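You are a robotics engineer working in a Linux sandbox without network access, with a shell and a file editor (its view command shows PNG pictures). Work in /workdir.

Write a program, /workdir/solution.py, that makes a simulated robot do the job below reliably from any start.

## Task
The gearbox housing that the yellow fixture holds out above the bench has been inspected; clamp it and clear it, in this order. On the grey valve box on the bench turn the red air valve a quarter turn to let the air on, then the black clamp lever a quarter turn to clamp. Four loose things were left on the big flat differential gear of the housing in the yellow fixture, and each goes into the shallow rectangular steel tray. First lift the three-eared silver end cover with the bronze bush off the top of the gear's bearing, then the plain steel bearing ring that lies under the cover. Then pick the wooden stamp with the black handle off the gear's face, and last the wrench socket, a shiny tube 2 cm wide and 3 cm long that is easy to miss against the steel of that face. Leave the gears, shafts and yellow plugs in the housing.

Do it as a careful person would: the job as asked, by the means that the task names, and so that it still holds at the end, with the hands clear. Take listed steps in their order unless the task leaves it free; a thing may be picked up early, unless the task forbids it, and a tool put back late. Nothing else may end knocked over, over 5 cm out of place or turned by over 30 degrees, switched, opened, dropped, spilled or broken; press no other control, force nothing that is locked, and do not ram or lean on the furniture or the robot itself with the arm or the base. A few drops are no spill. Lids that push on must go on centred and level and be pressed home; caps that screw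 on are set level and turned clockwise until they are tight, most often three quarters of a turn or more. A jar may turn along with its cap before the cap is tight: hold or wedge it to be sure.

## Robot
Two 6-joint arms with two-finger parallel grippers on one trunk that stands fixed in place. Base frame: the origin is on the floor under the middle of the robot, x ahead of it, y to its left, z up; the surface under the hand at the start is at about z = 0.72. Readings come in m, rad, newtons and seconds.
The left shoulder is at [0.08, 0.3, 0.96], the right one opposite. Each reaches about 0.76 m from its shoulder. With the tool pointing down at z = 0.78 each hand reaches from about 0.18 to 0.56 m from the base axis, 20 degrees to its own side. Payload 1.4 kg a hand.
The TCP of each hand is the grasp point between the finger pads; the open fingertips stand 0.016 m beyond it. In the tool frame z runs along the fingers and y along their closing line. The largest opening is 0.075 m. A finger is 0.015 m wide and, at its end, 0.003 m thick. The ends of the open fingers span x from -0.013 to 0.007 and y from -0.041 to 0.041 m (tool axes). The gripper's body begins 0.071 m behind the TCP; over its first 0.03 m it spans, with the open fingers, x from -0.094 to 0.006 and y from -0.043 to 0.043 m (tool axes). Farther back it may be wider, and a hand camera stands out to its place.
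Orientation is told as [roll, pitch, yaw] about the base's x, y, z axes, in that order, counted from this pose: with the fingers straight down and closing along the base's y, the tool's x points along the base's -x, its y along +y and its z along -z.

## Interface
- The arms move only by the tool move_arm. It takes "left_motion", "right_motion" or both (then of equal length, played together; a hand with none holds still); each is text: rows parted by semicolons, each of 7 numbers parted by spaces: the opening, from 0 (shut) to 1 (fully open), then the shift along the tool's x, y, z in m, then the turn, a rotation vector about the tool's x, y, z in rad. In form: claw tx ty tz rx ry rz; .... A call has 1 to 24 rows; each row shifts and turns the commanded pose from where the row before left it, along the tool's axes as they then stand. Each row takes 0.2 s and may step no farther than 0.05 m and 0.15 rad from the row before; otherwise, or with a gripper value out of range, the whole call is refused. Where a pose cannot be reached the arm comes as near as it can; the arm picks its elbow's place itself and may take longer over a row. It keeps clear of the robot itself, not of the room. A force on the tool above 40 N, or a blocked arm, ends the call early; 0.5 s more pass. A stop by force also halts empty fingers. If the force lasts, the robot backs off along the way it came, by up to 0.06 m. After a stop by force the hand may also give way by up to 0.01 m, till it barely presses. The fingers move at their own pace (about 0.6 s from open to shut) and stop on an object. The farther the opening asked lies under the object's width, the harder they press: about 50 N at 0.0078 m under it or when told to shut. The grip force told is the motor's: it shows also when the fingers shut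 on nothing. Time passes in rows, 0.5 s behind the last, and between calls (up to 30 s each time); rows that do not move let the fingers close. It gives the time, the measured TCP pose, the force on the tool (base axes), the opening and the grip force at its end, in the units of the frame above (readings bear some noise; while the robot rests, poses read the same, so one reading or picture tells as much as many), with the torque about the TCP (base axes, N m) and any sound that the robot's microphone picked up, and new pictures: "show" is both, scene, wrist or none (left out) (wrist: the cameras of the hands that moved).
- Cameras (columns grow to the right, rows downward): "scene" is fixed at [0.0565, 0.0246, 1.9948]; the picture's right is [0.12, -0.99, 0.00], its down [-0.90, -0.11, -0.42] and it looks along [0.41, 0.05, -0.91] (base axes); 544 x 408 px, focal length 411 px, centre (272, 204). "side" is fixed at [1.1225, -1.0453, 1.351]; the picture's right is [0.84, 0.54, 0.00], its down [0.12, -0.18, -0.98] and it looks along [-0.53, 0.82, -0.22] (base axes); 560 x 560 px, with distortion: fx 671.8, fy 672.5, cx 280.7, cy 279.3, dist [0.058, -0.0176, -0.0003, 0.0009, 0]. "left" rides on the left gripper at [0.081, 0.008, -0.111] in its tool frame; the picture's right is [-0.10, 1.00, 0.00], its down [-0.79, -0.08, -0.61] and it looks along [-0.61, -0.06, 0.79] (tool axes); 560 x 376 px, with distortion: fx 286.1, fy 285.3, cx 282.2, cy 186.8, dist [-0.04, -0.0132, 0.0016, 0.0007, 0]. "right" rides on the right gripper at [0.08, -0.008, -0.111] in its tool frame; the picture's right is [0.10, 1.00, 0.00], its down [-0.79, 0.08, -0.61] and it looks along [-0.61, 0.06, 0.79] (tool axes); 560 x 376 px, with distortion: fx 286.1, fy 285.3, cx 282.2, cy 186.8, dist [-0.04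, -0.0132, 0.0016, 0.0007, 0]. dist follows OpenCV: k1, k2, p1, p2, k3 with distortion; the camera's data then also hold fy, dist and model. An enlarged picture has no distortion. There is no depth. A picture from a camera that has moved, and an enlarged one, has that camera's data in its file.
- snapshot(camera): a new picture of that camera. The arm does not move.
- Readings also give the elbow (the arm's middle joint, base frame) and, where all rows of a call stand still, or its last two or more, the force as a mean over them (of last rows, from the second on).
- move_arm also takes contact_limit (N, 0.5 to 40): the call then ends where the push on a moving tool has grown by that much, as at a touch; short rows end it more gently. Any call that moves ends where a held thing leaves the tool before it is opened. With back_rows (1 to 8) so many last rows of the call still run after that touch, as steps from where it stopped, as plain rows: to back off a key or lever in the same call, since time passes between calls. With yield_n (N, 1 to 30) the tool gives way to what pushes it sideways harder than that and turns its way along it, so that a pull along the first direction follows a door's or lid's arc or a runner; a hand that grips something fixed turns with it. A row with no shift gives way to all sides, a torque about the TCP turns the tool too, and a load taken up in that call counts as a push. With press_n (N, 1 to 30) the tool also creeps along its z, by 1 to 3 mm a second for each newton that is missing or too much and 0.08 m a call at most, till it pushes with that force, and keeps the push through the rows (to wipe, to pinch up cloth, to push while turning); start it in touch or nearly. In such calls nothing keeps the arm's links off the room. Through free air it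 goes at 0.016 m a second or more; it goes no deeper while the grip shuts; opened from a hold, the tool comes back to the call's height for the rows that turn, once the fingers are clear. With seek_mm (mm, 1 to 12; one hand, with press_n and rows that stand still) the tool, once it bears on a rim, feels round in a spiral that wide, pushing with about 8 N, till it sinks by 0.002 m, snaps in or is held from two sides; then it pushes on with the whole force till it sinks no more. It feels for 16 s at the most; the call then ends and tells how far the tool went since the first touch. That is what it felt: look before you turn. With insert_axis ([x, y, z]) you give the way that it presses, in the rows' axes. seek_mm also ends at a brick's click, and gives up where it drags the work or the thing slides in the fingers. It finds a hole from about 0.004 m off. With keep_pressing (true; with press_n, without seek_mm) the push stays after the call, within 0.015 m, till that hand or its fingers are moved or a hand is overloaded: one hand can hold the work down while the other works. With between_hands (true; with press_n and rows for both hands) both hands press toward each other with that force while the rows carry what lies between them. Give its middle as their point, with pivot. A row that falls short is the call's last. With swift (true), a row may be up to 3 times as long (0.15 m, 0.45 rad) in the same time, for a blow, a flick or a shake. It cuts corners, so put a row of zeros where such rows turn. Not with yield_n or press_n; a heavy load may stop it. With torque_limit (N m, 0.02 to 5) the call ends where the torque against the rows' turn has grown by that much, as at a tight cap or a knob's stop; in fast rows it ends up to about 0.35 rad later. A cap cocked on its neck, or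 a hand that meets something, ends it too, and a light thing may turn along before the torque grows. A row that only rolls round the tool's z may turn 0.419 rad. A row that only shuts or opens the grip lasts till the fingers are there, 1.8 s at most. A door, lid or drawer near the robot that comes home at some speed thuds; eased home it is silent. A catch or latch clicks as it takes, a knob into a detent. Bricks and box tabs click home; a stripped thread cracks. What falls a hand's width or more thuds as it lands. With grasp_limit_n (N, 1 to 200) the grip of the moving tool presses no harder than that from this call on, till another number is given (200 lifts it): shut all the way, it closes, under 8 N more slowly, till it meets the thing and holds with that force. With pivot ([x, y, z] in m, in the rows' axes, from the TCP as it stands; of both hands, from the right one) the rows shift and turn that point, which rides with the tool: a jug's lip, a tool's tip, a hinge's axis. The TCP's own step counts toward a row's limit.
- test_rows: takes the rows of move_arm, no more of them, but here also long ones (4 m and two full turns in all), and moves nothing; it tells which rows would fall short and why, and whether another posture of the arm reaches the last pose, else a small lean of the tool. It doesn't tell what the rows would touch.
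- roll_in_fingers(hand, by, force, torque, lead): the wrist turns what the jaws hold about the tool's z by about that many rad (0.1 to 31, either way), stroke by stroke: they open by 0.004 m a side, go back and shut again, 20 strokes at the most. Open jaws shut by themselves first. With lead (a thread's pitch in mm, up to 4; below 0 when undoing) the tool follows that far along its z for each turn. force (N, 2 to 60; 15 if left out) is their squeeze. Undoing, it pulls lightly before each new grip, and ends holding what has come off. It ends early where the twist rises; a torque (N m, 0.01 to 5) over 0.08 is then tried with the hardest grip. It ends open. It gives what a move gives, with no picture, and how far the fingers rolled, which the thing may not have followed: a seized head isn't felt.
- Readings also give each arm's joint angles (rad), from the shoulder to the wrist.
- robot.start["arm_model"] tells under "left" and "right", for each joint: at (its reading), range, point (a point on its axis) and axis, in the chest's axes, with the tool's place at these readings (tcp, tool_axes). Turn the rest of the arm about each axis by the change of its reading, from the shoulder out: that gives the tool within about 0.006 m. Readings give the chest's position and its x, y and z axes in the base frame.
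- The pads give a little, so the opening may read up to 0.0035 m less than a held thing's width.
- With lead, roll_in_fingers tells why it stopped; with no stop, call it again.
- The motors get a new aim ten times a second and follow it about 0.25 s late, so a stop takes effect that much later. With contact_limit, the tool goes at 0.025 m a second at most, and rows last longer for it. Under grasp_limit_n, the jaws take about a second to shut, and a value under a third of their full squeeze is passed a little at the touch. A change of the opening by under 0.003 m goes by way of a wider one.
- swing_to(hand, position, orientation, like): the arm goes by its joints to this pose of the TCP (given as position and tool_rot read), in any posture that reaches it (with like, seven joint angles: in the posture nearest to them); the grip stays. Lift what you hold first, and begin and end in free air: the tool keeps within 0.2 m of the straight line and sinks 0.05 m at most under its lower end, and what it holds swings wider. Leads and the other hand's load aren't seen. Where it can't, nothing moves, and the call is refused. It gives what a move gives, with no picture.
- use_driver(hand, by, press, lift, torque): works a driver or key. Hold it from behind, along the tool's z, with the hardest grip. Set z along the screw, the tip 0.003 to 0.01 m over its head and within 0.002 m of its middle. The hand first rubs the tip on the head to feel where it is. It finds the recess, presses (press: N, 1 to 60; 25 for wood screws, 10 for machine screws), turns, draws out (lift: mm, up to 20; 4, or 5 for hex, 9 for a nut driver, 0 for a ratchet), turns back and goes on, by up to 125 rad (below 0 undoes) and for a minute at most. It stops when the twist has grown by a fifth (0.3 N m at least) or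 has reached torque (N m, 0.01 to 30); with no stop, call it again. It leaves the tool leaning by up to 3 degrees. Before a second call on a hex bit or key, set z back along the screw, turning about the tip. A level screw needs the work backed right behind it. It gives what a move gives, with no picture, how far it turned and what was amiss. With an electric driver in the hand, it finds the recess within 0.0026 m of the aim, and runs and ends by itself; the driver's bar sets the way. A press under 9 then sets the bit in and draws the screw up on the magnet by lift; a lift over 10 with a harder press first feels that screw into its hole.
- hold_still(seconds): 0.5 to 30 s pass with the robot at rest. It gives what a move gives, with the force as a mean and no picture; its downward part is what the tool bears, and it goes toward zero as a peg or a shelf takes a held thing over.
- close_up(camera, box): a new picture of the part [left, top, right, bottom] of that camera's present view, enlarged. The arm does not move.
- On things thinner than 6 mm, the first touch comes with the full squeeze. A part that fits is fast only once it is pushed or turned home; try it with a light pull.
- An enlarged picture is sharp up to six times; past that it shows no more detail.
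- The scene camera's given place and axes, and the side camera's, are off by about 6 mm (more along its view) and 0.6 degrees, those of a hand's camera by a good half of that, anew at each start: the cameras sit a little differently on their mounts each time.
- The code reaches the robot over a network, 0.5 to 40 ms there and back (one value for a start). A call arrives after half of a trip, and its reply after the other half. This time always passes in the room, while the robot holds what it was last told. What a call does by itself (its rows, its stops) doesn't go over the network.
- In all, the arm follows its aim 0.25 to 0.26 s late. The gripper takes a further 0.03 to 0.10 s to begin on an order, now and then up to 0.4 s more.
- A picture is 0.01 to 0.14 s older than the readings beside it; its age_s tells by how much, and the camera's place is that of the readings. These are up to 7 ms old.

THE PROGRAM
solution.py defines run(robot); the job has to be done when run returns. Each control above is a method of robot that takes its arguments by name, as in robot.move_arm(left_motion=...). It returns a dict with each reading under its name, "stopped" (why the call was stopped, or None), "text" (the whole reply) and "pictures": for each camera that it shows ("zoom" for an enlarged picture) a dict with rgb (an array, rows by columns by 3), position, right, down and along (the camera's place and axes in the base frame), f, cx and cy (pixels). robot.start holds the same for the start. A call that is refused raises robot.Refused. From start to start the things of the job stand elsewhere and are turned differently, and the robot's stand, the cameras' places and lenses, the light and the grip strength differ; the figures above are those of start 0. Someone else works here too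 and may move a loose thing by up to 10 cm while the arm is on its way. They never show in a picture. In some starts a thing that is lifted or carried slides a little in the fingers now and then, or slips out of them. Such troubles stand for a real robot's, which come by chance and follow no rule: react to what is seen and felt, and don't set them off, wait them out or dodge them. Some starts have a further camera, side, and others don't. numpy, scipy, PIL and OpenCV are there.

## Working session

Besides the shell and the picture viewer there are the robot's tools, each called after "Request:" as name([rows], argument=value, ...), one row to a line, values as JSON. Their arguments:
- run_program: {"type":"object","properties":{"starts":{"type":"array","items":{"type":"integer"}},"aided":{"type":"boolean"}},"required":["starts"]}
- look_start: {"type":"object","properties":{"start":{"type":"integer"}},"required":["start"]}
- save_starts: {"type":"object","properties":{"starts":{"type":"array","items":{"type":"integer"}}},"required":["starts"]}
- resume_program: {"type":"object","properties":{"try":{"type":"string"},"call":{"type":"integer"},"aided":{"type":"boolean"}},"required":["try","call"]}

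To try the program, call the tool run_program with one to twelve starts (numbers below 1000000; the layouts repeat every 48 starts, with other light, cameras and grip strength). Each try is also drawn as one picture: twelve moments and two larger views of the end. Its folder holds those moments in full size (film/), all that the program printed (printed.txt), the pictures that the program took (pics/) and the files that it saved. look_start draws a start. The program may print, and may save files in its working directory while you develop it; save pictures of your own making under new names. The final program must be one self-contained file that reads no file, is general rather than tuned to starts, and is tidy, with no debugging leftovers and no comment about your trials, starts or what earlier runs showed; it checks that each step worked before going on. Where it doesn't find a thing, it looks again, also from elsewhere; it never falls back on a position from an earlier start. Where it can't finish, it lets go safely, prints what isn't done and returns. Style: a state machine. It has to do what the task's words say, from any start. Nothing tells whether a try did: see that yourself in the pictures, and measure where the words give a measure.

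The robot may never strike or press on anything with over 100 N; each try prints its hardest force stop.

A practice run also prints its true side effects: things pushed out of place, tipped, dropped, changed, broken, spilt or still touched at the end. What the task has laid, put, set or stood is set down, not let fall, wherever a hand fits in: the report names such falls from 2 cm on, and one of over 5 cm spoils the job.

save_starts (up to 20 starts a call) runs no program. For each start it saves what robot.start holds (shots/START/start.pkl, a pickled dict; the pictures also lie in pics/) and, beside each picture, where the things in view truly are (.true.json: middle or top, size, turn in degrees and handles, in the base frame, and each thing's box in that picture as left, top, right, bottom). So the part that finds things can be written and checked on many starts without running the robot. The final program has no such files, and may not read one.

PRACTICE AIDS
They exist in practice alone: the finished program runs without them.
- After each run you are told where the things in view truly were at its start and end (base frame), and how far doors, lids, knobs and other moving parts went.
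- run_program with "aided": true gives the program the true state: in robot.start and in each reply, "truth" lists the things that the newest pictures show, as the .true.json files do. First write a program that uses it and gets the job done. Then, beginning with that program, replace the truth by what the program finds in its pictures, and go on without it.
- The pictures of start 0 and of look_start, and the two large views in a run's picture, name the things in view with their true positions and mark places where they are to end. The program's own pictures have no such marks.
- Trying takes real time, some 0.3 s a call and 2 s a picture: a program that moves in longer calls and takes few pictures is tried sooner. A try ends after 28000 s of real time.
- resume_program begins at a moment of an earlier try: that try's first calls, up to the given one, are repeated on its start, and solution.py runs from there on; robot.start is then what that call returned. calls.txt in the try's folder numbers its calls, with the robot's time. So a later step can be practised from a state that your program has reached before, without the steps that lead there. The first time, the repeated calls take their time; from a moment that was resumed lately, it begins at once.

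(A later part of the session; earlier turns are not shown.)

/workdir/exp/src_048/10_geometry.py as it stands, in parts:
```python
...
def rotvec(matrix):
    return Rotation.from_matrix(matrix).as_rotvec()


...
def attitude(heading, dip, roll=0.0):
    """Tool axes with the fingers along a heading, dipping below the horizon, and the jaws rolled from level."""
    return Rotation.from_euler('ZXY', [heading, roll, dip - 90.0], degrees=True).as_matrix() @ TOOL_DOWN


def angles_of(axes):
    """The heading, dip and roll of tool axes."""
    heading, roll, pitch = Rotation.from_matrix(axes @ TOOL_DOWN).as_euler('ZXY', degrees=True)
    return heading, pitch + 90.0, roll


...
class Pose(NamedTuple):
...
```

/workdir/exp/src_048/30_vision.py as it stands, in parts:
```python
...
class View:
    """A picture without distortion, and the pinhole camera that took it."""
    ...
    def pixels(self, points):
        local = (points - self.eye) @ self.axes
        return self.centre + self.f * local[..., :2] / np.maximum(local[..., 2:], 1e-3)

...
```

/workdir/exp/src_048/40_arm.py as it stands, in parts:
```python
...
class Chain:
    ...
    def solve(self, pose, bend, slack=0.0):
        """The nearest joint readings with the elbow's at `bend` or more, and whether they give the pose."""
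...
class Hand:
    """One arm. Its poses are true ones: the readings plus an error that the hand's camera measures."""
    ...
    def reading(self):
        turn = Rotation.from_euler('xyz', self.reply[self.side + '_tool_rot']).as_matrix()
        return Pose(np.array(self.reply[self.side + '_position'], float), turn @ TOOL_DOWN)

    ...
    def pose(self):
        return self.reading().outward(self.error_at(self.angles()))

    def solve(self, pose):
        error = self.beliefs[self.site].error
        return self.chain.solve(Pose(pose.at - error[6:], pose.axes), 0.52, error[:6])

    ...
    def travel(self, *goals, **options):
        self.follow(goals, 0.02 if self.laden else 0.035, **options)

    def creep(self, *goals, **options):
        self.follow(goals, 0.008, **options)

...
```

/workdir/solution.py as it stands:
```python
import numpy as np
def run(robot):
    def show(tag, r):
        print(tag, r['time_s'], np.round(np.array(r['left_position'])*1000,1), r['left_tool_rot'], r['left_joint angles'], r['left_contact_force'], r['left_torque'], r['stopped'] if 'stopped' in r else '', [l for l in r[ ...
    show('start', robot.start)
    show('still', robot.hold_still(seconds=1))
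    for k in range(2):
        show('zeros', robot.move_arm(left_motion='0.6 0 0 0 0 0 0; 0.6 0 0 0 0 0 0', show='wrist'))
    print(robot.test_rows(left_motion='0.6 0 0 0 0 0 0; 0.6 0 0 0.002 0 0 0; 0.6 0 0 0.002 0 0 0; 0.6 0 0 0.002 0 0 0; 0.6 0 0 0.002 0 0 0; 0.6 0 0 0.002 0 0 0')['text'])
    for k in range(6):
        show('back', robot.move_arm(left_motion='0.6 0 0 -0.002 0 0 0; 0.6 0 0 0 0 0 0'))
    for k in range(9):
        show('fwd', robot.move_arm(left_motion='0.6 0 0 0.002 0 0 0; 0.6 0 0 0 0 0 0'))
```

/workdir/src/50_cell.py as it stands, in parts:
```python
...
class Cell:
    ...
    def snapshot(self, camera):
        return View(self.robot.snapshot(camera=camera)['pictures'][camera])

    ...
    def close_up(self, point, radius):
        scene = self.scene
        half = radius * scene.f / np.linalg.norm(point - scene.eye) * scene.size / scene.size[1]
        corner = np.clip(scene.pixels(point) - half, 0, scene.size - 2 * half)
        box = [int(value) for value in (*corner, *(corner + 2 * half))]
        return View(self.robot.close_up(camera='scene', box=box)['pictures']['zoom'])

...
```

```bash
cd /workdir; ls runs/052_start3009/pics runs/051_start3009/film; cat src/20_shapes.py; sed -n 105,125p runs/052_start3009/calls.txt
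```

```text
runs/051_start3009/film:
00_0s.png
01_46s.png
02_84s.png
03_122s.png
04_177s.png
05_250s.png
06_287s.png
07_360s.png
08_438s.png
09_507s.png
10_558s.png
11_636s.png

runs/052_start3009/pics:
142_left.json
142_left.png
144_left.json
144_left.png


# ---------------------------------------------------------------- shapes, in millimetres

def mark(z, radius=0.0, half=(0, 0), at=(0, 0), **more):
    """An outline that shows in pictures and takes no room."""
    return Solid(z, radius, half, at, seen='t', filled=False, **more)


BENCH_Z = 0.72
FACE_Z = 1.161
HIGH_UP = 1.1  # what is higher than this is on the housing
BOX_HEIGHT = 0.055
SEAT = 0.040

GEAR = [Solid((-30, 0), 92, seen='t'), mark(0, 82), Solid((-1, 9), (65, 62), seen='t'), mark(9, 55),
        Solid((17, 20), 35.5, seen='fs'), Solid((20, 36), (35.5, 31), seen='ts'), Solid((9, 40), 27, seen='s')]
BOLTS = [(78, 106), (4, 115), (-46, 105), (-93, 68), (-113, -32), (-92, -74), (-41, -122), (3, -158)]
HOUSING = ([Solid((-200, -2), 111, seen=''), Solid((-20, -2), 15, (12, 0), (-117, 9), seen='', turn=-4),
            mark(-2, 104, arc=(90, 215)), mark(-2, 7, at=(-130, 9)), mark(-2, 15, at=(-129, 9), arc=(85, 265)),
            Solid((-200, -2), 1, (110, 45), (10, -120), seen='', turn=-42),
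            Solid((-30, 30), 31, at=(55, -114), seen=''), Solid((30, 100), 10, at=(55, -114), seen=''),
            Solid((-30, 26), 31, at=(131, 12), seen='')]
           + [mark(-2, 4.5, at=bolt) for bolt in BOLTS]
           + [mark(-2, 9.5, at=bolt, arc=bearing(bolt) + np.array([-80, 80])) for bolt in BOLTS]
           + [Solid((-30, -2), 3, at=bolt, seen='') for bolt in BOLTS])
BULGES = ([solid for solid in HOUSING if solid.filled]
          + [Solid((-200, -2), radius, at=at, seen='')
             for radius, at in (*zip((11, 11, 10, 11, 16, 13, 16, 16), BOLTS), (113, (0, 0)), (42, (-73, 33)),
                                (15, (-130, 9)), (15, (-117, 8)))])
RING = [Solid((0, 16), 34.3, bore=(31, 25.7))]
EARS = {angle: 40 * level(angle)[:2] for angle in (0, 120, 240)}
COVER = ([Solid((0, 8.5), 35, bore=15), Solid((8.5, 19), 27, bore=15), Solid((19, 31), 14.7, bore=11.7, tint='tan')]
         + [Solid((0, 8.5), 9, at=at, seen='ft', arc=(angle - 110, angle + 110)) for angle, at in EARS.items()]
         + [mark(z, 4.8, at=at) for at in EARS.values() for z in (0, 8.5)])
STAMP = [Solid((0, 3.5), 0, (24, 12), seen='f'), Solid((3.5, 18), 1, (24, 12), tint='tan'),
         Solid((18, 41), (7, 6.2), seen='s'), Solid((41, 54), (6.2, 12.3), seen='s'),
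         Solid((54, 60), (12.3, 13), seen='s'), Solid((60, 68), (13, 8.3), seen='ts')]
SOCKET = [Solid((0, 28), 9.5)]
TRAY = [Solid((0, 25), 12, (73, 93), filled=False, seen='t'), mark(2, 6, (73, 93))]
VALVE_BOX = [Solid((-55, 0), 3, (66, 121), (25, -90)), mark(0, 0, (7.5, 40), (-31.5, -20)),
             mark(0, 0, (7.5, 45), (-31.5, -150)), Solid((-41, -11), 0, (0, 75), (-45.5, -90), filled=False)]


def lever(tint):
    return [Solid((0, 22), 10.5, seen='fs', tint=tint), Solid((14, 32), 2, (33.5, 3.5), (26, 0), tint=tint)]


FINGER_EDGES = [[(4.4, 41.2, 16.3), (4.4, 45, -8.7), (4.4, 61, -46.7)], [(4.4, 37.3, 13.3), (4.4, 42, -54.5)],
                [(1.4, 38.5, 17.3), (-1.6, 38, 16.5), (-7.6, 38, 14.3), (-19.6, 38.5, 2.3), (-32.8, 39, -12.7),
                 (-48, 40.4, -29)], [(4.4, 45, -61.2), (4.4, 60, -60.9)]]
OPEN_FINGERS = [Wire(np.array(edge) * [1, side, 1]) for edge in FINGER_EDGES for side in (1, -1)]
FINGER_SECTIONS = [(15, -8, 3.5), (8, -14, 4.5), (0, -21, 6), (-9, -29, 7.5), (-20, -39, 12), (-32, -50, 17),
                   (-46, -62, 23.5), (-60, -70, 23.5)]  # place along the finger, upper edge, thickness
FULL_OPENING = 0.075
EMPTY = 0.0015  # the most that the jaws read when they are shut on nothing
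FINGERTIP = np.array([0.0065, 0.0, 0.016])  # its lower corner
PAD = np.array([-0.002, 0.0, 0.006])
BLACK_PIVOT = np.array([0.0, -0.125, 0.0])
TRAY_WALLS = [Solid((0, 25), 1, half, at, seen='') for side in (1, -1)
              for half, at in (((2, 104), (82 * side, 0)), ((84, 2), (0, 102 * side)))]
BENCH = [Solid((-470, -441), 0, (215, 450), (-170, -275), seen='')]  # its front part, from the gear's face
BLUE_TRAY = ([Solid((-441, -423), 1, (3, 170), (-114, -59), seen='')]
             + [Solid((-441, -415), 27, at=(-67, y), seen='') for y in (61, -19, -99, -179)])
TRUNK = Thing([Solid((820, 905), 10, (125, 420), (50, 0), seen='')]
              + [Solid((905, 1010), 60, at=(70, 300 * side), seen='') for side in (1, -1)], np.zeros(3))
105 150.8 s snapshot
106 155.7 s move_arm
107 156.9 s move_arm
108 158.0 s hold_still
109 158.0 s snapshot
110 161.0 s move_arm
111 162.0 s hold_still
112 162.0 s snapshot
113 164.9 s move_arm
114 165.9 s move_arm
115 167.2 s move_arm
116 168.7 s hold_still
117 169.7 s move_arm
118 170.6 s move_arm
119 170.7 s test_rows
120 171.6 s move_arm
121 172.6 s move_arm
122 173.5 s move_arm
123 174.4 s move_arm
124 175.4 s move_arm
125 176.3 s move_arm
```

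View /workdir/runs/052_start3009/pics/142_left.png

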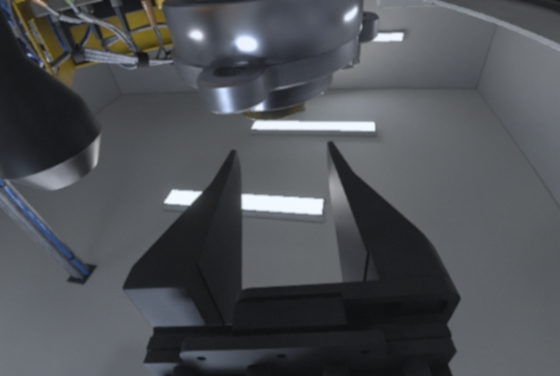

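View /workdir/runs/052_start3009/film.png

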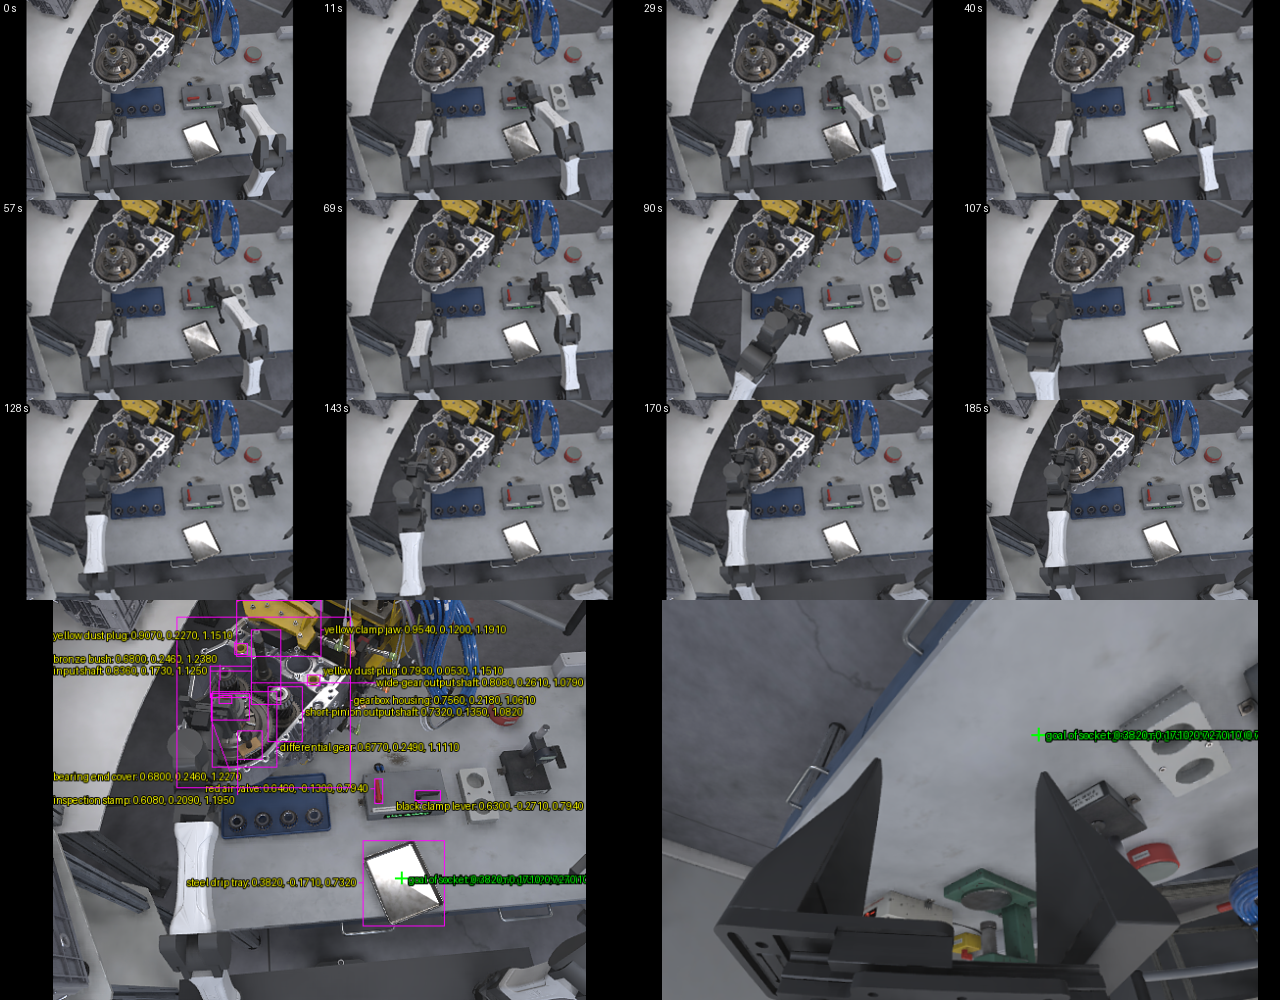

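```bash
cd /workdir; cat mk.sh; ./mk.sh final; cat >> solution.py <<'E'


def run(robot):
    np.set_printoptions(suppress=True, linewidth=220, precision=1)
    h = Hand(robot, 'right')
    h.within_reach = lambda c: c
    send = h.send
    def s(rows, **k):
        try: return send(rows, **k)
        finally:
            r = h.reading()
            print(len(rows), 'cmd', h.command.at * 1000, 'read-cmd', (r.at - h.command.at) * 1000, np.degrees(rotvec(r.axes @ h.command.axes.T)), 'F', h.reply['right_contact_force'], h.reply['right_torque'], h.reply['right_joint angles'], 'cq', np.round(h.chain.solve(h.command, 0.3)[0], 3).tolist(), h.reply['stopped'], 'reach' in h.reply['text'])
    h.send = s
    P = lambda x, y, z, dip: Pose(np.array([x, y, z]) / 1000, attitude(10, dip))
    h.travel(Pose(np.array([.45, -.27, 1.1]), attitude(0, 40)), P(610, -260, 1240, 9), lead=0.0)
    for x in (692, 694, 696, 698):
        print('---', x)
        try:
            h.creep(P(660, -254, 1230, 9), lead=0.0)
            h.creep(P(678, -250, 1222, 8.5), lead=0.0)
            h.creep(P(x, -245, 1214.8, 8.5), lead=0.0)
            h.aim(h.pose().at + [-.0013, .0011, -.003])
            h.aim(h.pose().at + [0, 0, -.007])
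        except Trouble as e: print(e)
E
```

```text
#!/bin/sh
cd /workdir
if [ "$1" = final ]; then cat src/*.py > solution.py; else cat src/*.py dev/debug.py > solution.py; fi
python -m py_compile solution.py && wc -l solution.py
1617 solution.py
```

Request:
run_program(starts=[3009], aided=true)

```text
start 3009: the program ran to its end; ended at 35 s after 25 calls; force stops 0; side effects: none; picture: runs/053_start3009/film.png
truly, at the start (base frame, m): red air valve middle [0.63, -0.146, 0.794], turned to 0.0 degrees (shut 0.0, open 90.0); black clamp lever middle [0.646, -0.255, 0.794], turned to 90.0 degrees (shut 0.0, open 90.0); bearing end cover middle [0.68, 0.246, 1.227], turned -90.0 degrees; steel drip tray middle [0.382, -0.171, 0.732], turned -75.0 degrees; bearing outer ring middle [0.677, 0.249, 1.209], turned -90.0 degrees; inspection stamp middle [0.608, 0.208, 1.195], turned -59.0 degrees; socket middle [0.615, 0.29, 1.175], turned -90.0 degrees; taper roller bearing middle [0.61, 0.31, 0.735], turned -90.0 degrees; taper roller bearing middle [0.61, 0.23, 0.735], turned -60.0 degrees; taper roller bearing middle [0.61, 0.15, 0.735], turned -30.0 degrees; blue parts tray middle [0.66, 0.19, 0.729], turned -90.0 degrees; taper roller bearing middle [0.61, 0.07, 0.735], turned 0.0 degrees; differential gear middle [0.677, 0.249, 1.111], turned -39.0 degrees; plugs drawer middle [0.436, -0.07, 0.597], slid to 0.0 (shut 0.0, open 0.36); bolts drawer middle [0.436, -0.57, 0.597], slid to 0.0 (shut 0.0, open 0.36); short-pinion output shaft middle [0.732, 0.135, 1.082], turned -22.0 degrees
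truly, at the end (base frame, m): red air valve middle [0.63, -0.146, 0.794], turned to 0.0 degrees (shut 0.0, open 90.0); black clamp lever middle [0.646, -0.255, 0.794], turned to 90.0 degrees (shut 0.0, open 90.0); bearing end cover middle [0.68, 0.246, 1.227], turned -90.0 degrees; steel drip tray middle [0.382, -0.171, 0.732], turned -75.0 degrees; bearing outer ring middle [0.677, 0.249, 1.209], turned -90.0 degrees; inspection stamp middle [0.608, 0.208, 1.195], turned -59.0 degrees; socket middle [0.615, 0.29, 1.175], turned -90.0 degrees; taper roller bearing middle [0.61, 0.31, 0.735], turned -90.0 degrees; taper roller bearing middle [0.61, 0.23, 0.735], turned -60.0 degrees; taper roller bearing middle [0.61, 0.15, 0.735], turned -30.0 degrees; yellow dust plug middle [0.793, 0.053, 1.151], turned -66.0 degrees; blue parts tray middle [0.66, 0.19, 0.729], turned -90.0 degrees; taper roller bearing middle [0.61, 0.07, 0.735], turned 0.0 degrees; differential gear middle [0.677, 0.249, 1.111], turned -39.0 degrees; short-pinion output shaft middle [0.732, 0.135, 1.082], turned -22.0 degrees; yellow holding fixture middle [1.071, -0.153, 1.048], turned to -0.0 degrees (shut -12.0, open 12.0)
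truly, parts that move: red air valve turns from 0 (shut) to 90 (open) degrees: 0 at the start, 0 to 0 on the way, 0 at the end; black clamp lever turns from 0 (shut) to 90 (open) degrees: 90 at the start, 90 to 90 on the way, 90 at the end; plugs drawer slides from 0 (shut) to 360 (open) mm: 0 at the start, 0 to 0 on the way, 0 at the end; bolts drawer slides from 0 (shut) to 360 (open) mm: 0 at the start, 0 to 0 on the way, 0 at the end; bronze bush slides from 0 (shut) to 11 (open) mm: 0 at the start, 0 to 0 on the way, 0 at the end; yellow holding fixture turns from -12 (shut) to 12 (open) degrees: -0 at the start, -0 to -0 on the way, -0 at the end
0.59, 0.0, 0.703, 0.426, 1.447, -0.017] cq [0.049, 0.604, 0.694, 0.423, 1.446, -0.019] None False
4 cmd [ 696.  -245.  1214.8] read-cmd [-3.4 -2.3  5.2] [ 0.1 -0.6  0.1] F [-7.0, -1.4, -4.1] [-0.02, -0.07, 0.01] [0.052, 0.707, 0.0, 0.536, 0.468, 1.449, -0.017] cq [0.057, 0.731, 0.504, 0.485, 1.455, -0.017] None False
2 cmd [ 694.7 -243.9 1211.8] read-cmd [-2.5 -2.   5. ] [ 0.  -0.5  0. ] F [2.6, -0.4, 2.3] [0.04, -0.01, 0.01] [0.054, 0.714, 0.0, 0.522, 0.489, 1.445, -0.017] cq [0.057, 0.732, 0.504, 0.498, 1.448, -0.017] None False
2 cmd [ 692.5 -244.3 1205.6] read-cmd [-2.3 -1.3  3.8] [-0.  -0.4  0.1] F [4.9, -0.5, 3.1] [0.0, 0.03, 0.02] [0.054, 0.714, 0.0, 0.525, 0.513, 1.445, -0.019] cq [0.057, 0.732, 0.503, 0.526, 1.449, -0.017] None False
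--- 698
7 cmd [ 660. -254. 1230.] read-cmd [ 3.3  1.9 -8.2] [ 0.  1. -0.] F [7.4, -0.1, 3.3] [-0.01, 0.02, -0.02] [0.045, 0.538, 0.0, 0.777, 0.431, 1.442, -0.019] cq [0.042, 0.52, 0.788, 0.422, 1.44, -0.021] None False
4 cmd [ 678. -250. 1222.] read-cmd [-2.4  0.3  1.9] [ 0.  -0.1  0.2] F [-6.8, -0.5, -5.5] [0.03, 0.01, 0.02] [0.049, 0.593, 0.0, 0.707, 0.419, 1.443, -0.019] cq [0.049, 0.604, 0.694, 0.423, 1.446, -0.019] None False
4 cmd [ 698.  -245.  1214.8] read-cmd [-2.8 -1.1  4.7] [ 0.  -0.4  0.3] F [-6.0, -0.3, -3.3] [0.02, 0.0, 0.04] [0.054, 0.74, 0.0, 0.473, 0.499, 1.447, -0.019] cq [0.057, 0.756, 0.458, 0.506, 1.454, -0.017] None False
2 cmd [ 696.7 -243.9 1211.8] read-cmd [-0.1 -1.9  0.8] [ 0.  -0.4 -0.2] F [-0.8, 0.5, -0.6] [0.02, -0.08, -0.01] [0.054, 0.744, 0.0, 0.483, 0.499, 1.445, -0.017] cq [0.057, 0.757, 0.457, 0.519, 1.447, -0.017] None False
2 cmd [ 697.4 -242.5 1214.5] read-cmd [-0.6 -2.2  1.6] [-0.1 -0.  -0.4] F [-3.1, -0.5, -2.6] [-0.02, -0.04, 0.0] [0.054, 0.768, 0.0, 0.428, 0.527, 1.442, -0.019] cq [0.057, 0.756, 0.458, 0.507, 1.439, -0.017] None False
2 cmd [ 695.2 -242.9 1208.2] read-cmd [ 2.4 -1.4 -4.2] [-0.   0.  -0.3] F [3.5, -0.1, 1.3] [-0.06, -0.03, -0.01] [0.056, 0.752, 0.0, 0.483, 0.513, 1.443, -0.017] cq [0.057, 0.757, 0.456, 0.535, 1.441, -0.017] None False
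2 cmd [ 696.8 -242.8 1212.4] read-cmd [-0.6 -1.  -0.6] [-0.1  0.2 -0.2] F [-3.8, 0.1, -2.7] [0.02, -0.04, 0.03] [0.056, 0.759, 0.0, 0.45, 0.525, 1.443, -0.017] cq [0.057, 0.757, 0.457, 0.517, 1.441, -0.017] None False
2 cmd [ 696.2 -244.  1210.2] read-cmd [ 0.3 -0.5 -2.5] [-0.   0.4  0.2] F [3.2, -0.1, 2.8] [0.01, 0.04, 0.01] [0.056, 0.761, 0.0, 0.456, 0.531, 1.443, -0.017] cq [0.057, 0.757, 0.457, 0.527, 1.447, -0.017] None False
```

```bash
cd /workdir; ./mk.sh final; cat >> solution.py <<'E'


def run(robot):
    np.set_printoptions(suppress=True, linewidth=220, precision=1)
    def rd(r):
        return Pose(np.array(r['left_position']), Rotation.from_euler('xyz', r['left_tool_rot']).as_matrix() @ TOOL_DOWN)
    p = rd(robot.start); cmd = np.array([677.2, 249.2, 1221.2]) / 1000
    def show(r):
        q = rd(r)
        print('cmd', cmd * 1000, 'read', q.at * 1000, np.array(angles_of(q.axes)), 'F', r['left_contact_force'], r['left_torque'], r['left_joint angles'], r.get('stopped'))
    show(robot.start)
    def pic():
        robot.snapshot(camera='left')
        try:
            v = View(robot.snapshot(camera='side')['pictures']['side']); u, w = v.pixels(np.array([.58, .26, 1.2]))
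            robot.close_up(camera='side', box=[int(u - 50), int(w - 50), int(u + 50), int(w + 50)])
        except Exception as e: print(e)
    pic()
    for k, d in enumerate([np.array([16.9, -4.1, -6.4]) / 6000] * 6 + [np.array([0, 0, -.002])] * 4):
        row = p.axes.T @ d; cmd = cmd + d
        show(robot.move_arm(left_motion='0.6 %.5f %.5f %.5f 0 0 0; 0.6 0 0 0 0 0 0' % tuple(row)))
        if k in (3, 5, 9): pic()
    for k in range(10):
        d = np.array([-.005, .001, 0]); row = p.axes.T @ d; cmd = cmd + d
        show(robot.move_arm(left_motion='0.6 %.5f %.5f %.5f 0 0 0; 0.6 0 0 0 0 0 0' % tuple(row)))
E
```

```text
1617 solution.py
```

Request:
resume_program(try="051_start3009", call=114, aided=true)

```text
start 3009: the program ran to its end; ended at 186 s after 32 calls; force stops 0; side effects: none; picture: runs/054_start3009/film.png
truly, at the start (base frame, m): red air valve middle [0.63, -0.146, 0.794], turned to 0.0 degrees (shut 0.0, open 90.0); black clamp lever middle [0.646, -0.255, 0.794], turned to 90.0 degrees (shut 0.0, open 90.0); bearing end cover middle [0.68, 0.246, 1.227], turned -90.0 degrees; steel drip tray middle [0.382, -0.171, 0.732], turned -75.0 degrees; bearing outer ring middle [0.677, 0.249, 1.209], turned -90.0 degrees; inspection stamp middle [0.608, 0.208, 1.195], turned -59.0 degrees; socket middle [0.615, 0.29, 1.175], turned -90.0 degrees; taper roller bearing middle [0.61, 0.31, 0.735], turned -90.0 degrees; taper roller bearing middle [0.61, 0.23, 0.735], turned -60.0 degrees; taper roller bearing middle [0.61, 0.15, 0.735], turned -30.0 degrees; blue parts tray middle [0.66, 0.19, 0.729], turned -90.0 degrees; taper roller bearing middle [0.61, 0.07, 0.735], turned 0.0 degrees; differential gear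 middle [0.677, 0.249, 1.111], turned -39.0 degrees; plugs drawer middle [0.436, -0.07, 0.597], slid to 0.0 (shut 0.0, open 0.36); bolts drawer middle [0.436, -0.57, 0.597], slid to 0.0 (shut 0.0, open 0.36); short-pinion output shaft middle [0.732, 0.135, 1.082], turned -22.0 degrees
truly, at the end (base frame, m): red air valve middle [0.646, -0.13, 0.794], turned to 90.0 degrees (shut 0.0, open 90.0); black clamp lever middle [0.63, -0.271, 0.794], turned to -0.0 degrees (shut 0.0, open 90.0); bearing end cover middle [0.68, 0.246, 1.227], turned -90.0 degrees; steel drip tray middle [0.382, -0.171, 0.732], turned -75.0 degrees; bearing outer ring middle [0.677, 0.249, 1.209], turned -90.0 degrees; inspection stamp middle [0.608, 0.209, 1.195], turned -59.0 degrees; socket middle [0.615, 0.29, 1.175], turned -90.0 degrees; bronze bush middle [0.68, 0.246, 1.238], slid to 0.0 (shut 0.0, open 0.011); differential gear middle [0.677, 0.249, 1.111], turned -39.0 degrees; short-pinion output shaft middle [0.732, 0.135, 1.082], turned -22.0 degrees; wide-gear output shaft middle [0.808, 0.261, 1.079], turned -5.0 degrees; gearbox housing middle [0.756, 0.218, 1.061], turned -39.0 degrees; yellow dust plug middle [0.793, 0.053, 1.151], turned -66.0 degrees; input shaft middle [0.836, 0.173, 1.125], turned 12.0 degrees; yellow dust plug middle [0.907, 0.227, 1.151], turned -66.0 degrees; yellow clamp jaw middle [0.954, 0.12, 1.191], slid to 0.0007 (shut -0.003, open 0.04)
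truly, parts that move: red air valve turns from 0 (shut) to 90 (open) degrees: 0 at the start, 0 to 90 on the way, 90 at the end; black clamp lever turns from 0 (shut) to 90 (open) degrees: 90 at the start, -0 to 90 on the way, -0 at the end; plugs drawer slides from 0 (shut) to 360 (open) mm: 0 at the start, 0 to 0 on the way, 0 at the end; bolts drawer slides from 0 (shut) to 360 (open) mm: 0 at the start, 0 to 0 on the way, 0 at the end; gauge power key slides from 0 (shut) to 2 (open) mm: -0 at the start, -0 to -0 on the way, -0 at the end; gauge plunger slides from 0 (shut) to 37 (open) mm: -0 at the start, -0 to -0 on the way, -0 at the end; gauge lifting lever turns from 0 (shut) to 60 (open) degrees: -0 at the start, -0 to -0 on the way, -0 at the end; bronze bush slides from 0 (shut) to 11 (open) mm: 0 at the start, 0 to 0 on the way, 0 at the end
0.017] None
cmd [ 694.1  245.1 1214.8] read [ 687.3  248.  1257.8] [-11.1   0.8  -1.1] F [-2.4, 1.0, -0.9] [0.01, 0.06, -0.07] [0.042, 0.639, 0.0, 0.616, 0.332, 1.417, 0.017] None
cmd [ 694.1  245.1 1212.8] read [ 687.5  248.  1258.8] [-11.2   0.6  -1.1] F [-1.8, 0.5, 0.2] [0.0, 0.04, -0.05] [0.042, 0.634, 0.0, 0.625, 0.323, 1.417, 0.017] None
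cmd [ 694.1  245.1 1210.8] read [ 688.3  248.1 1256.4] [-11.1   0.5  -1.1] F [-2.0, 1.3, -1.0] [-0.01, 0.06, -0.06] [0.042, 0.628, 0.0, 0.646, 0.307, 1.417, 0.017] None
cmd [ 694.1  245.1 1208.8] read [ 688.2  247.8 1253.6] [-11.2   0.5  -1.1] F [1.0, 1.1, 0.8] [0.02, 0.01, -0.04] [0.042, 0.616, 0.0, 0.677, 0.286, 1.417, 0.017] None
cmd [ 694.1  245.1 1206.8] read [ 688.7  247.9 1251. ] [-11.1   0.6  -1.1] F [1.1, 0.1, 2.8] [0.02, 0.04, -0.04] [0.042, 0.611, 0.0, 0.696, 0.274, 1.417, 0.017] None
cmd [ 689.1  246.1 1206.8] read [ 688.3  248.3 1244.8] [-11.1   0.8  -1.2] F [2.2, -0.7, 0.9] [0.02, 0.0, -0.01] [0.04, 0.588, 0.0, 0.759, 0.237, 1.417, 0.017] None
cmd [ 684.1  247.1 1206.8] read [ 684.3  249.  1244.6] [-11.1   0.8  -1.1] F [4.4, -0.2, 2.7] [0.0, -0.06, 0.01] [0.04, 0.56, 0.0, 0.806, 0.218, 1.417, 0.017] None
cmd [ 679.1  248.1 1206.8] read [ 678.9  249.8 1243.4] [-11.    1.1  -1.2] F [6.6, -0.9, 4.0] [0.01, 0.04, 0.0] [0.038, 0.529, 0.0, 0.855, 0.204, 1.417, 0.017] None
cmd [ 674.1  249.1 1206.8] read [ 674.5  250.7 1243.3] [-11.    1.2  -1.2] F [4.7, -0.8, 3.0] [-0.02, 0.03, 0.02] [0.037, 0.504, 0.0, 0.894, 0.195, 1.417, 0.017] None
cmd [ 669.1  250.1 1206.8] read [ 668.9  250.8 1241.5] [-11.    1.6  -1.2] F [11.3, -1.0, 7.0] [0.02, 0.12, 0.03] [0.037, 0.476, 0.0, 0.939, 0.185, 1.415, 0.017] None
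cmd [ 664.1  251.1 1206.8] read [ 664.4  251.6 1241.4] [-10.9   1.5  -1.2] F [5.2, -0.2, 2.8] [0.0, 0.09, 0.0] [0.035, 0.45, 0.0, 0.977, 0.169, 1.414, 0.017] None
cmd [ 659.1  252.1 1206.8] read [ 659.1  252.3 1242.3] [-10.9   1.4  -1.2] F [6.0, -1.2, 3.5] [0.03, 0.07, 0.05] [0.035, 0.424, 0.0, 1.014, 0.159, 1.412, 0.017] None
cmd [ 654.1  253.1 1206.8] read [ 654.4  254.3 1242.8] [-11.    1.5  -1.2] F [6.3, -1.0, 5.4] [0.04, 0.07, 0.02] [0.031, 0.401, 0.0, 1.045, 0.15, 1.41, 0.017] None
cmd [ 649.1  254.1 1206.8] read [ 648.8  255.4 1242.3] [-11.    1.6  -1.3] F [6.0, -0.7, 4.1] [-0.01, 0.04, 0.03] [0.03, 0.372, 0.0, 1.087, 0.138, 1.408, 0.017] None
cmd [ 644.1  255.1 1206.8] read [ 643.2  256.3 1242.5] [-11.    1.5  -1.3] F [5.9, -1.8, 3.8] [0.01, 0.09, 0.03] [0.026, 0.347, 0.0, 1.121, 0.129, 1.405, 0.017] None
```

```bash
cd /workdir; cat runs/054_start3009/printed.txt | cut -c1-250; ls runs/054_start3009/pics
```

```text
cmd [ 677.2  249.2 1221.2] read [ 671.2  253.7 1268.9] [-10.8   0.2  -1. ] F [0.5, 0.1, 2.5] [-0.01, 0.04, 0.01] [0.031, 0.546, 0.0, 0.731, 0.295, 1.414, 0.017] None
cmd [ 680.   248.5 1220.1] read [ 674.1  252.8 1265.5] [-10.8   0.6  -1.1] F [-3.6, 0.6, -3.4] [-0.03, 0.06, 0.03] [0.033, 0.56, 0.0, 0.717, 0.304, 1.414, 0.017] None
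cmd [ 682.8  247.8 1219.1] read [ 677.4  251.2 1263.3] [-10.9   0.7  -1.1] F [-4.7, 1.4, -3.2] [-0.02, 0.01, -0.01] [0.035, 0.579, 0.0, 0.691, 0.312, 1.415, 0.017] None
cmd [ 685.7  247.1 1218. ] read [ 679.9  251.3 1261.5] [-11.    0.9  -1.1] F [-4.3, 1.1, -3.4] [-0.03, 0.05, -0.02] [0.037, 0.593, 0.0, 0.675, 0.318, 1.415, 0.017] None
cmd [ 688.5  246.5 1216.9] read [ 681.9  249.6 1260.2] [-11.    1.   -1.2] F [-3.5, 0.4, -2.3] [0.0, 0.07, -0.02] [0.038, 0.609, 0.0, 0.653, 0.326, 1.415, 0.017] None
cmd [ 691.3  245.8 1215.9] read [ 684.7  248.7 1257.5] [-11.    1.1  -1.1] F [-5.4, 0.5, -2.7] [-0.01, 0.06, -0.02] [0.04, 0.623, 0.0, 0.637, 0.332, 1.417, 0.017] None
cmd [ 694.1  245.1 1214.8] read [ 687.3  248.  1257.8] [-11.1   0.8  -1.1] F [-2.4, 1.0, -0.9] [0.01, 0.06, -0.07] [0.042, 0.639, 0.0, 0.616, 0.332, 1.417, 0.017] None
cmd [ 694.1  245.1 1212.8] read [ 687.5  248.  1258.8] [-11.2   0.6  -1.1] F [-1.8, 0.5, 0.2] [0.0, 0.04, -0.05] [0.042, 0.634, 0.0, 0.625, 0.323, 1.417, 0.017] None
cmd [ 694.1  245.1 1210.8] read [ 688.3  248.1 1256.4] [-11.1   0.5  -1.1] F [-2.0, 1.3, -1.0] [-0.01, 0.06, -0.06] [0.042, 0.628, 0.0, 0.646, 0.307, 1.417, 0.017] None
cmd [ 694.1  245.1 1208.8] read [ 688.2  247.8 1253.6] [-11.2   0.5  -1.1] F [1.0, 1.1, 0.8] [0.02, 0.01, -0.04] [0.042, 0.616, 0.0, 0.677, 0.286, 1.417, 0.017] None
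cmd [ 694.1  245.1 1206.8] read [ 688.7  247.9 1251. ] [-11.1   0.6  -1.1] F [1.1, 0.1, 2.8] [0.02, 0.04, -0.04] [0.042, 0.611, 0.0, 0.696, 0.274, 1.417, 0.017] None
cmd [ 689.1  246.1 1206.8] read [ 688.3  248.3 1244.8] [-11.1   0.8  -1.2] F [2.2, -0.7, 0.9] [0.02, 0.0, -0.01] [0.04, 0.588, 0.0, 0.759, 0.237, 1.417, 0.017] None
cmd [ 684.1  247.1 1206.8] read [ 684.3  249.  1244.6] [-11.1   0.8  -1.1] F [4.4, -0.2, 2.7] [0.0, -0.06, 0.01] [0.04, 0.56, 0.0, 0.806, 0.218, 1.417, 0.017] None
cmd [ 679.1  248.1 1206.8] read [ 678.9  249.8 1243.4] [-11.    1.1  -1.2] F [6.6, -0.9, 4.0] [0.01, 0.04, 0.0] [0.038, 0.529, 0.0, 0.855, 0.204, 1.417, 0.017] None
cmd [ 674.1  249.1 1206.8] read [ 674.5  250.7 1243.3] [-11.    1.2  -1.2] F [4.7, -0.8, 3.0] [-0.02, 0.03, 0.02] [0.037, 0.504, 0.0, 0.894, 0.195, 1.417, 0.017] None
cmd [ 669.1  250.1 1206.8] read [ 668.9  250.8 1241.5] [-11.    1.6  -1.2] F [11.3, -1.0, 7.0] [0.02, 0.12, 0.03] [0.037, 0.476, 0.0, 0.939, 0.185, 1.415, 0.017] None
cmd [ 664.1  251.1 1206.8] read [ 664.4  251.6 1241.4] [-10.9   1.5  -1.2] F [5.2, -0.2, 2.8] [0.0, 0.09, 0.0] [0.035, 0.45, 0.0, 0.977, 0.169, 1.414, 0.017] None
cmd [ 659.1  252.1 1206.8] read [ 659.1  252.3 1242.3] [-10.9   1.4  -1.2] F [6.0, -1.2, 3.5] [0.03, 0.07, 0.05] [0.035, 0.424, 0.0, 1.014, 0.159, 1.412, 0.017] None
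cmd [ 654.1  253.1 1206.8] read [ 654.4  254.3 1242.8] [-11.    1.5  -1.2] F [6.3, -1.0, 5.4] [0.04, 0.07, 0.02] [0.031, 0.401, 0.0, 1.045, 0.15, 1.41, 0.017] None
cmd [ 649.1  254.1 1206.8] read [ 648.8  255.4 1242.3] [-11.    1.6  -1.3] F [6.0, -0.7, 4.1] [-0.01, 0.04, 0.03] [0.03, 0.372, 0.0, 1.087, 0.138, 1.408, 0.017] None
cmd [ 644.1  255.1 1206.8] read [ 643.2  256.3 1242.5] [-11.    1.5  -1.3] F [5.9, -1.8, 3.8] [0.01, 0.09, 0.03] [0.026, 0.347, 0.0, 1.121, 0.129, 1.405, 0.017] None
140_left.json
140_left.png
141_side.json
141_side.png
142_zoom.json
142_zoom.png
148_left.json
148_left.png
149_side.json
149_side.png
150_zoom.json
150_zoom.png
153_left.json
153_left.png
154_side.json
154_side.png
155_zoom.json
155_zoom.png
160_left.json
160_left.png
161_side.json
161_side.png
162_zoom.json
162_zoom.png
```

```bash
cd /workdir; sed -n 89,93p runs/051_start3009/calls.txt; sed -i 's/np.array(\[677.2, 249.2, 1221.2\])/np.array([676.5, 247.0, 1216.1])/; s/np.array(\[16.9, -4.1, -6.4\]) \/ 6000\] \* 6 + \[np.array(\[0, 0, -.002\])\] \* 4/np.array([18.7, -3, -4.3]) \/ 8000] * 8 + [np.array([0.0006, 0, .002])] * 3/; s/if k in (3, 5, 9)/if k in (4, 7, 10)/; s/for k in range(10):/for k in range(8):/' solution.py; tail -22 solution.py
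```

```text
89 131.8 s move_arm
90 132.8 s move_arm
91 133.8 s move_arm
92 135.1 s move_arm
93 136.1 s move_arm
    np.set_printoptions(suppress=True, linewidth=220, precision=1)
    def rd(r):
        return Pose(np.array(r['left_position']), Rotation.from_euler('xyz', r['left_tool_rot']).as_matrix() @ TOOL_DOWN)
    p = rd(robot.start); cmd = np.array([676.5, 247.0, 1216.1]) / 1000
    def show(r):
        q = rd(r)
        print('cmd', cmd * 1000, 'read', q.at * 1000, np.array(angles_of(q.axes)), 'F', r['left_contact_force'], r['left_torque'], r['left_joint angles'], r.get('stopped'))
    show(robot.start)
    def pic():
        robot.snapshot(camera='left')
        try:
            v = View(robot.snapshot(camera='side')['pictures']['side']); u, w = v.pixels(np.array([.58, .26, 1.2]))
            robot.close_up(camera='side', box=[int(u - 50), int(w - 50), int(u + 50), int(w + 50)])
        except Exception as e: print(e)
    pic()
    for k, d in enumerate([np.array([18.7, -3, -4.3]) / 8000] * 8 + [np.array([0.0006, 0, .002])] * 3):
        row = p.axes.T @ d; cmd = cmd + d
        show(robot.move_arm(left_motion='0.6 %.5f %.5f %.5f 0 0 0; 0.6 0 0 0 0 0 0' % tuple(row)))
        if k in (4, 7, 10): pic()
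    for k in range(8):
        d = np.array([-.005, .001, 0]); row = p.axes.T @ d; cmd = cmd + d
        show(robot.move_arm(left_motion='0.6 %.5f %.5f %.5f 0 0 0; 0.6 0 0 0 0 0 0' % tuple(row)))
```

Request:
resume_program(try="051_start3009", call=91, aided=true)

```text
start 3009: the program ran to its end; ended at 152 s after 31 calls; force stops 0; side effects: none; picture: runs/055_start3009/film.png
truly, at the start (base frame, m): red air valve middle [0.63, -0.146, 0.794], turned to 0.0 degrees (shut 0.0, open 90.0); black clamp lever middle [0.646, -0.255, 0.794], turned to 90.0 degrees (shut 0.0, open 90.0); bearing end cover middle [0.68, 0.246, 1.227], turned -90.0 degrees; steel drip tray middle [0.382, -0.171, 0.732], turned -75.0 degrees; bearing outer ring middle [0.677, 0.249, 1.209], turned -90.0 degrees; inspection stamp middle [0.608, 0.208, 1.195], turned -59.0 degrees; socket middle [0.615, 0.29, 1.175], turned -90.0 degrees; taper roller bearing middle [0.61, 0.31, 0.735], turned -90.0 degrees; taper roller bearing middle [0.61, 0.23, 0.735], turned -60.0 degrees; taper roller bearing middle [0.61, 0.15, 0.735], turned -30.0 degrees; blue parts tray middle [0.66, 0.19, 0.729], turned -90.0 degrees; taper roller bearing middle [0.61, 0.07, 0.735], turned 0.0 degrees; differential gear middle [0.677, 0.249, 1.111], turned -39.0 degrees; plugs drawer middle [0.436, -0.07, 0.597], slid to 0.0 (shut 0.0, open 0.36); bolts drawer middle [0.436, -0.57, 0.597], slid to 0.0 (shut 0.0, open 0.36); short-pinion output shaft middle [0.732, 0.135, 1.082], turned -22.0 degrees
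truly, at the end (base frame, m): red air valve middle [0.646, -0.13, 0.794], turned to 90.0 degrees (shut 0.0, open 90.0); black clamp lever middle [0.63, -0.271, 0.794], turned to -0.0 degrees (shut 0.0, open 90.0); bearing end cover middle [0.68, 0.246, 1.227], turned -90.0 degrees; steel drip tray middle [0.382, -0.171, 0.732], turned -75.0 degrees; bearing outer ring middle [0.677, 0.249, 1.209], turned -90.0 degrees; inspection stamp middle [0.608, 0.209, 1.195], turned -59.0 degrees; socket middle [0.615, 0.29, 1.175], turned -90.0 degrees; bronze bush middle [0.68, 0.246, 1.238], slid to 0.0 (shut 0.0, open 0.011); differential gear middle [0.677, 0.249, 1.111], turned -39.0 degrees; short-pinion output shaft middle [0.732, 0.135, 1.082], turned -22.0 degrees; wide-gear output shaft middle [0.808, 0.261, 1.079], turned -5.0 degrees; gearbox housing middle [0.756, 0.218, 1.061], turned -39.0 degrees; yellow dust plug middle [0.793, 0.053, 1.151], turned -66.0 degrees; input shaft middle [0.836, 0.173, 1.125], turned 12.0 degrees; yellow dust plug middle [0.907, 0.227, 1.151], turned -66.0 degrees; yellow clamp jaw middle [0.954, 0.12, 1.191], slid to 0.0007 (shut -0.003, open 0.04)
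truly, parts that move: red air valve turns from 0 (shut) to 90 (open) degrees: 0 at the start, 0 to 90 on the way, 90 at the end; black clamp lever turns from 0 (shut) to 90 (open) degrees: 90 at the start, -0 to 90 on the way, -0 at the end; plugs drawer slides from 0 (shut) to 360 (open) mm: 0 at the start, 0 to 0 on the way, 0 at the end; bolts drawer slides from 0 (shut) to 360 (open) mm: 0 at the start, 0 to 0 on the way, 0 at the end; gauge power key slides from 0 (shut) to 2 (open) mm: -0 at the start, -0 to -0 on the way, -0 at the end; gauge plunger slides from 0 (shut) to 37 (open) mm: -0 at the start, -0 to -0 on the way, -0 at the end; gauge lifting lever turns from 0 (shut) to 60 (open) degrees: -0 at the start, -0 to -0 on the way, -0 at the end; bronze bush slides from 0 (shut) to 11 (open) mm: 0 at the start, 0 to 0 on the way, 0 at the end
0.054, 0.635, 0.0, 0.62, 0.48, 1.473, 0.021] None
cmd [ 688.2  245.1 1213.4] read [ 678.9  249.2 1223.8] [-8.4  9.4 -2.1] F [-5.9, 0.6, 0.4] [0.05, 0.36, -0.1] [0.054, 0.648, 0.0, 0.593, 0.494, 1.473, 0.021] None
cmd [ 690.5  244.8 1212.9] read [ 680.3  249.2 1225. ] [-8.4  9.5 -2.1] F [-4.2, 1.2, 2.5] [0.06, 0.62, -0.14] [0.054, 0.674, 0.0, 0.543, 0.522, 1.475, 0.021] None
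cmd [ 692.9  244.4 1212.3] read [ 682.9  249.2 1228.1] [-8.4  9.  -2. ] F [2.2, 0.7, 10.7] [0.19, 1.02, -0.07] [0.054, 0.702, 0.0, 0.485, 0.541, 1.475, 0.021] None
cmd [ 695.2  244.  1211.8] read [ 683.5  249.  1229.5] [-8.3  8.8 -2. ] F [3.2, 1.3, 10.4] [0.19, 1.15, -0.1] [0.054, 0.712, 0.0, 0.461, 0.55, 1.475, 0.021] None
cmd [ 695.8  244.  1213.8] read [ 685.2  249.  1231.2] [-8.4  8.5 -2. ] F [4.0, 1.9, 8.8] [0.16, 1.07, -0.1] [0.054, 0.738, 0.0, 0.412, 0.569, 1.475, 0.021] None
cmd [ 696.4  244.  1215.8] read [ 692.4  248.6 1202.9] [-8.2 12.4 -2.3] F [-0.8, 1.3, 2.4] [0.08, 0.5, -0.07] [0.054, 0.81, 0.0, 0.337, 0.641, 1.477, 0.021] None
cmd [ 697.   244.  1217.8] read [ 688.3  248.9 1241.3] [-8.3  6.5 -1.8] F [-2.8, 1.5, 4.0] [0.13, 0.72, -0.12] [0.056, 0.789, 0.0, 0.305, 0.592, 1.478, 0.021] None
cmd [ 692.   245.  1217.8] read [ 680.7  249.4 1266.6] [-8.4  2.6 -1.4] F [-5.9, 1.4, 1.7] [0.11, 0.59, -0.02] [0.056, 0.698, 0.0, 0.433, 0.487, 1.478, 0.021] None
cmd [ 687.   246.  1217.8] read [ 670.7  250.1 1286.6] [-8.5 -0.4 -1.1] F [-8.6, -0.2, 2.1] [0.12, 0.84, 0.04] [0.054, 0.618, 0.0, 0.536, 0.41, 1.477, 0.019] None
cmd [ 682.   247.  1217.8] read [ 669.9  250.7 1278.5] [-8.4  0.5 -1.2] F [-10.8, 0.4, -0.4] [0.09, 0.75, 0.03] [0.054, 0.586, 0.0, 0.614, 0.38, 1.477, 0.019] None
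cmd [ 677.   248.  1217.8] read [ 672.   250.4 1254.8] [-8.4  3.6 -1.5] F [-7.8, 0.7, -2.6] [0.1, 0.38, 0.0] [0.054, 0.571, 0.0, 0.691, 0.374, 1.477, 0.019] None
cmd [ 672.   249.  1217.8] read [ 671.7  250.6 1221.9] [-8.2  8.4 -1.9] F [-8.9, 0.0, -7.7] [-0.02, -0.1, 0.01] [0.054, 0.557, 0.0, 0.775, 0.386, 1.477, 0.019] None
cmd [ 667.   250.  1217.8] read [ 669.7  251.1 1217.7] [-8.3  9.1 -2. ] F [2.3, 0.2, 0.0] [0.03, -0.09, 0.03] [0.052, 0.543, 0.0, 0.803, 0.386, 1.477, 0.019] None
cmd [ 662.   251.  1217.8] read [ 665.7  251.8 1213. ] [-8.2  9.8 -2.1] F [5.1, -0.4, 2.4] [-0.01, -0.05, 0.09] [0.052, 0.517, 0.0, 0.852, 0.372, 1.475, 0.019] None
cmd [ 657.   252.  1217.8] read [ 660.1  252.1 1212.2] [-8.2 10.1 -2.1] F [4.8, -1.2, 2.2] [0.03, 0.02, 0.07] [0.051, 0.489, 0.0, 0.895, 0.363, 1.475, 0.019] None
```

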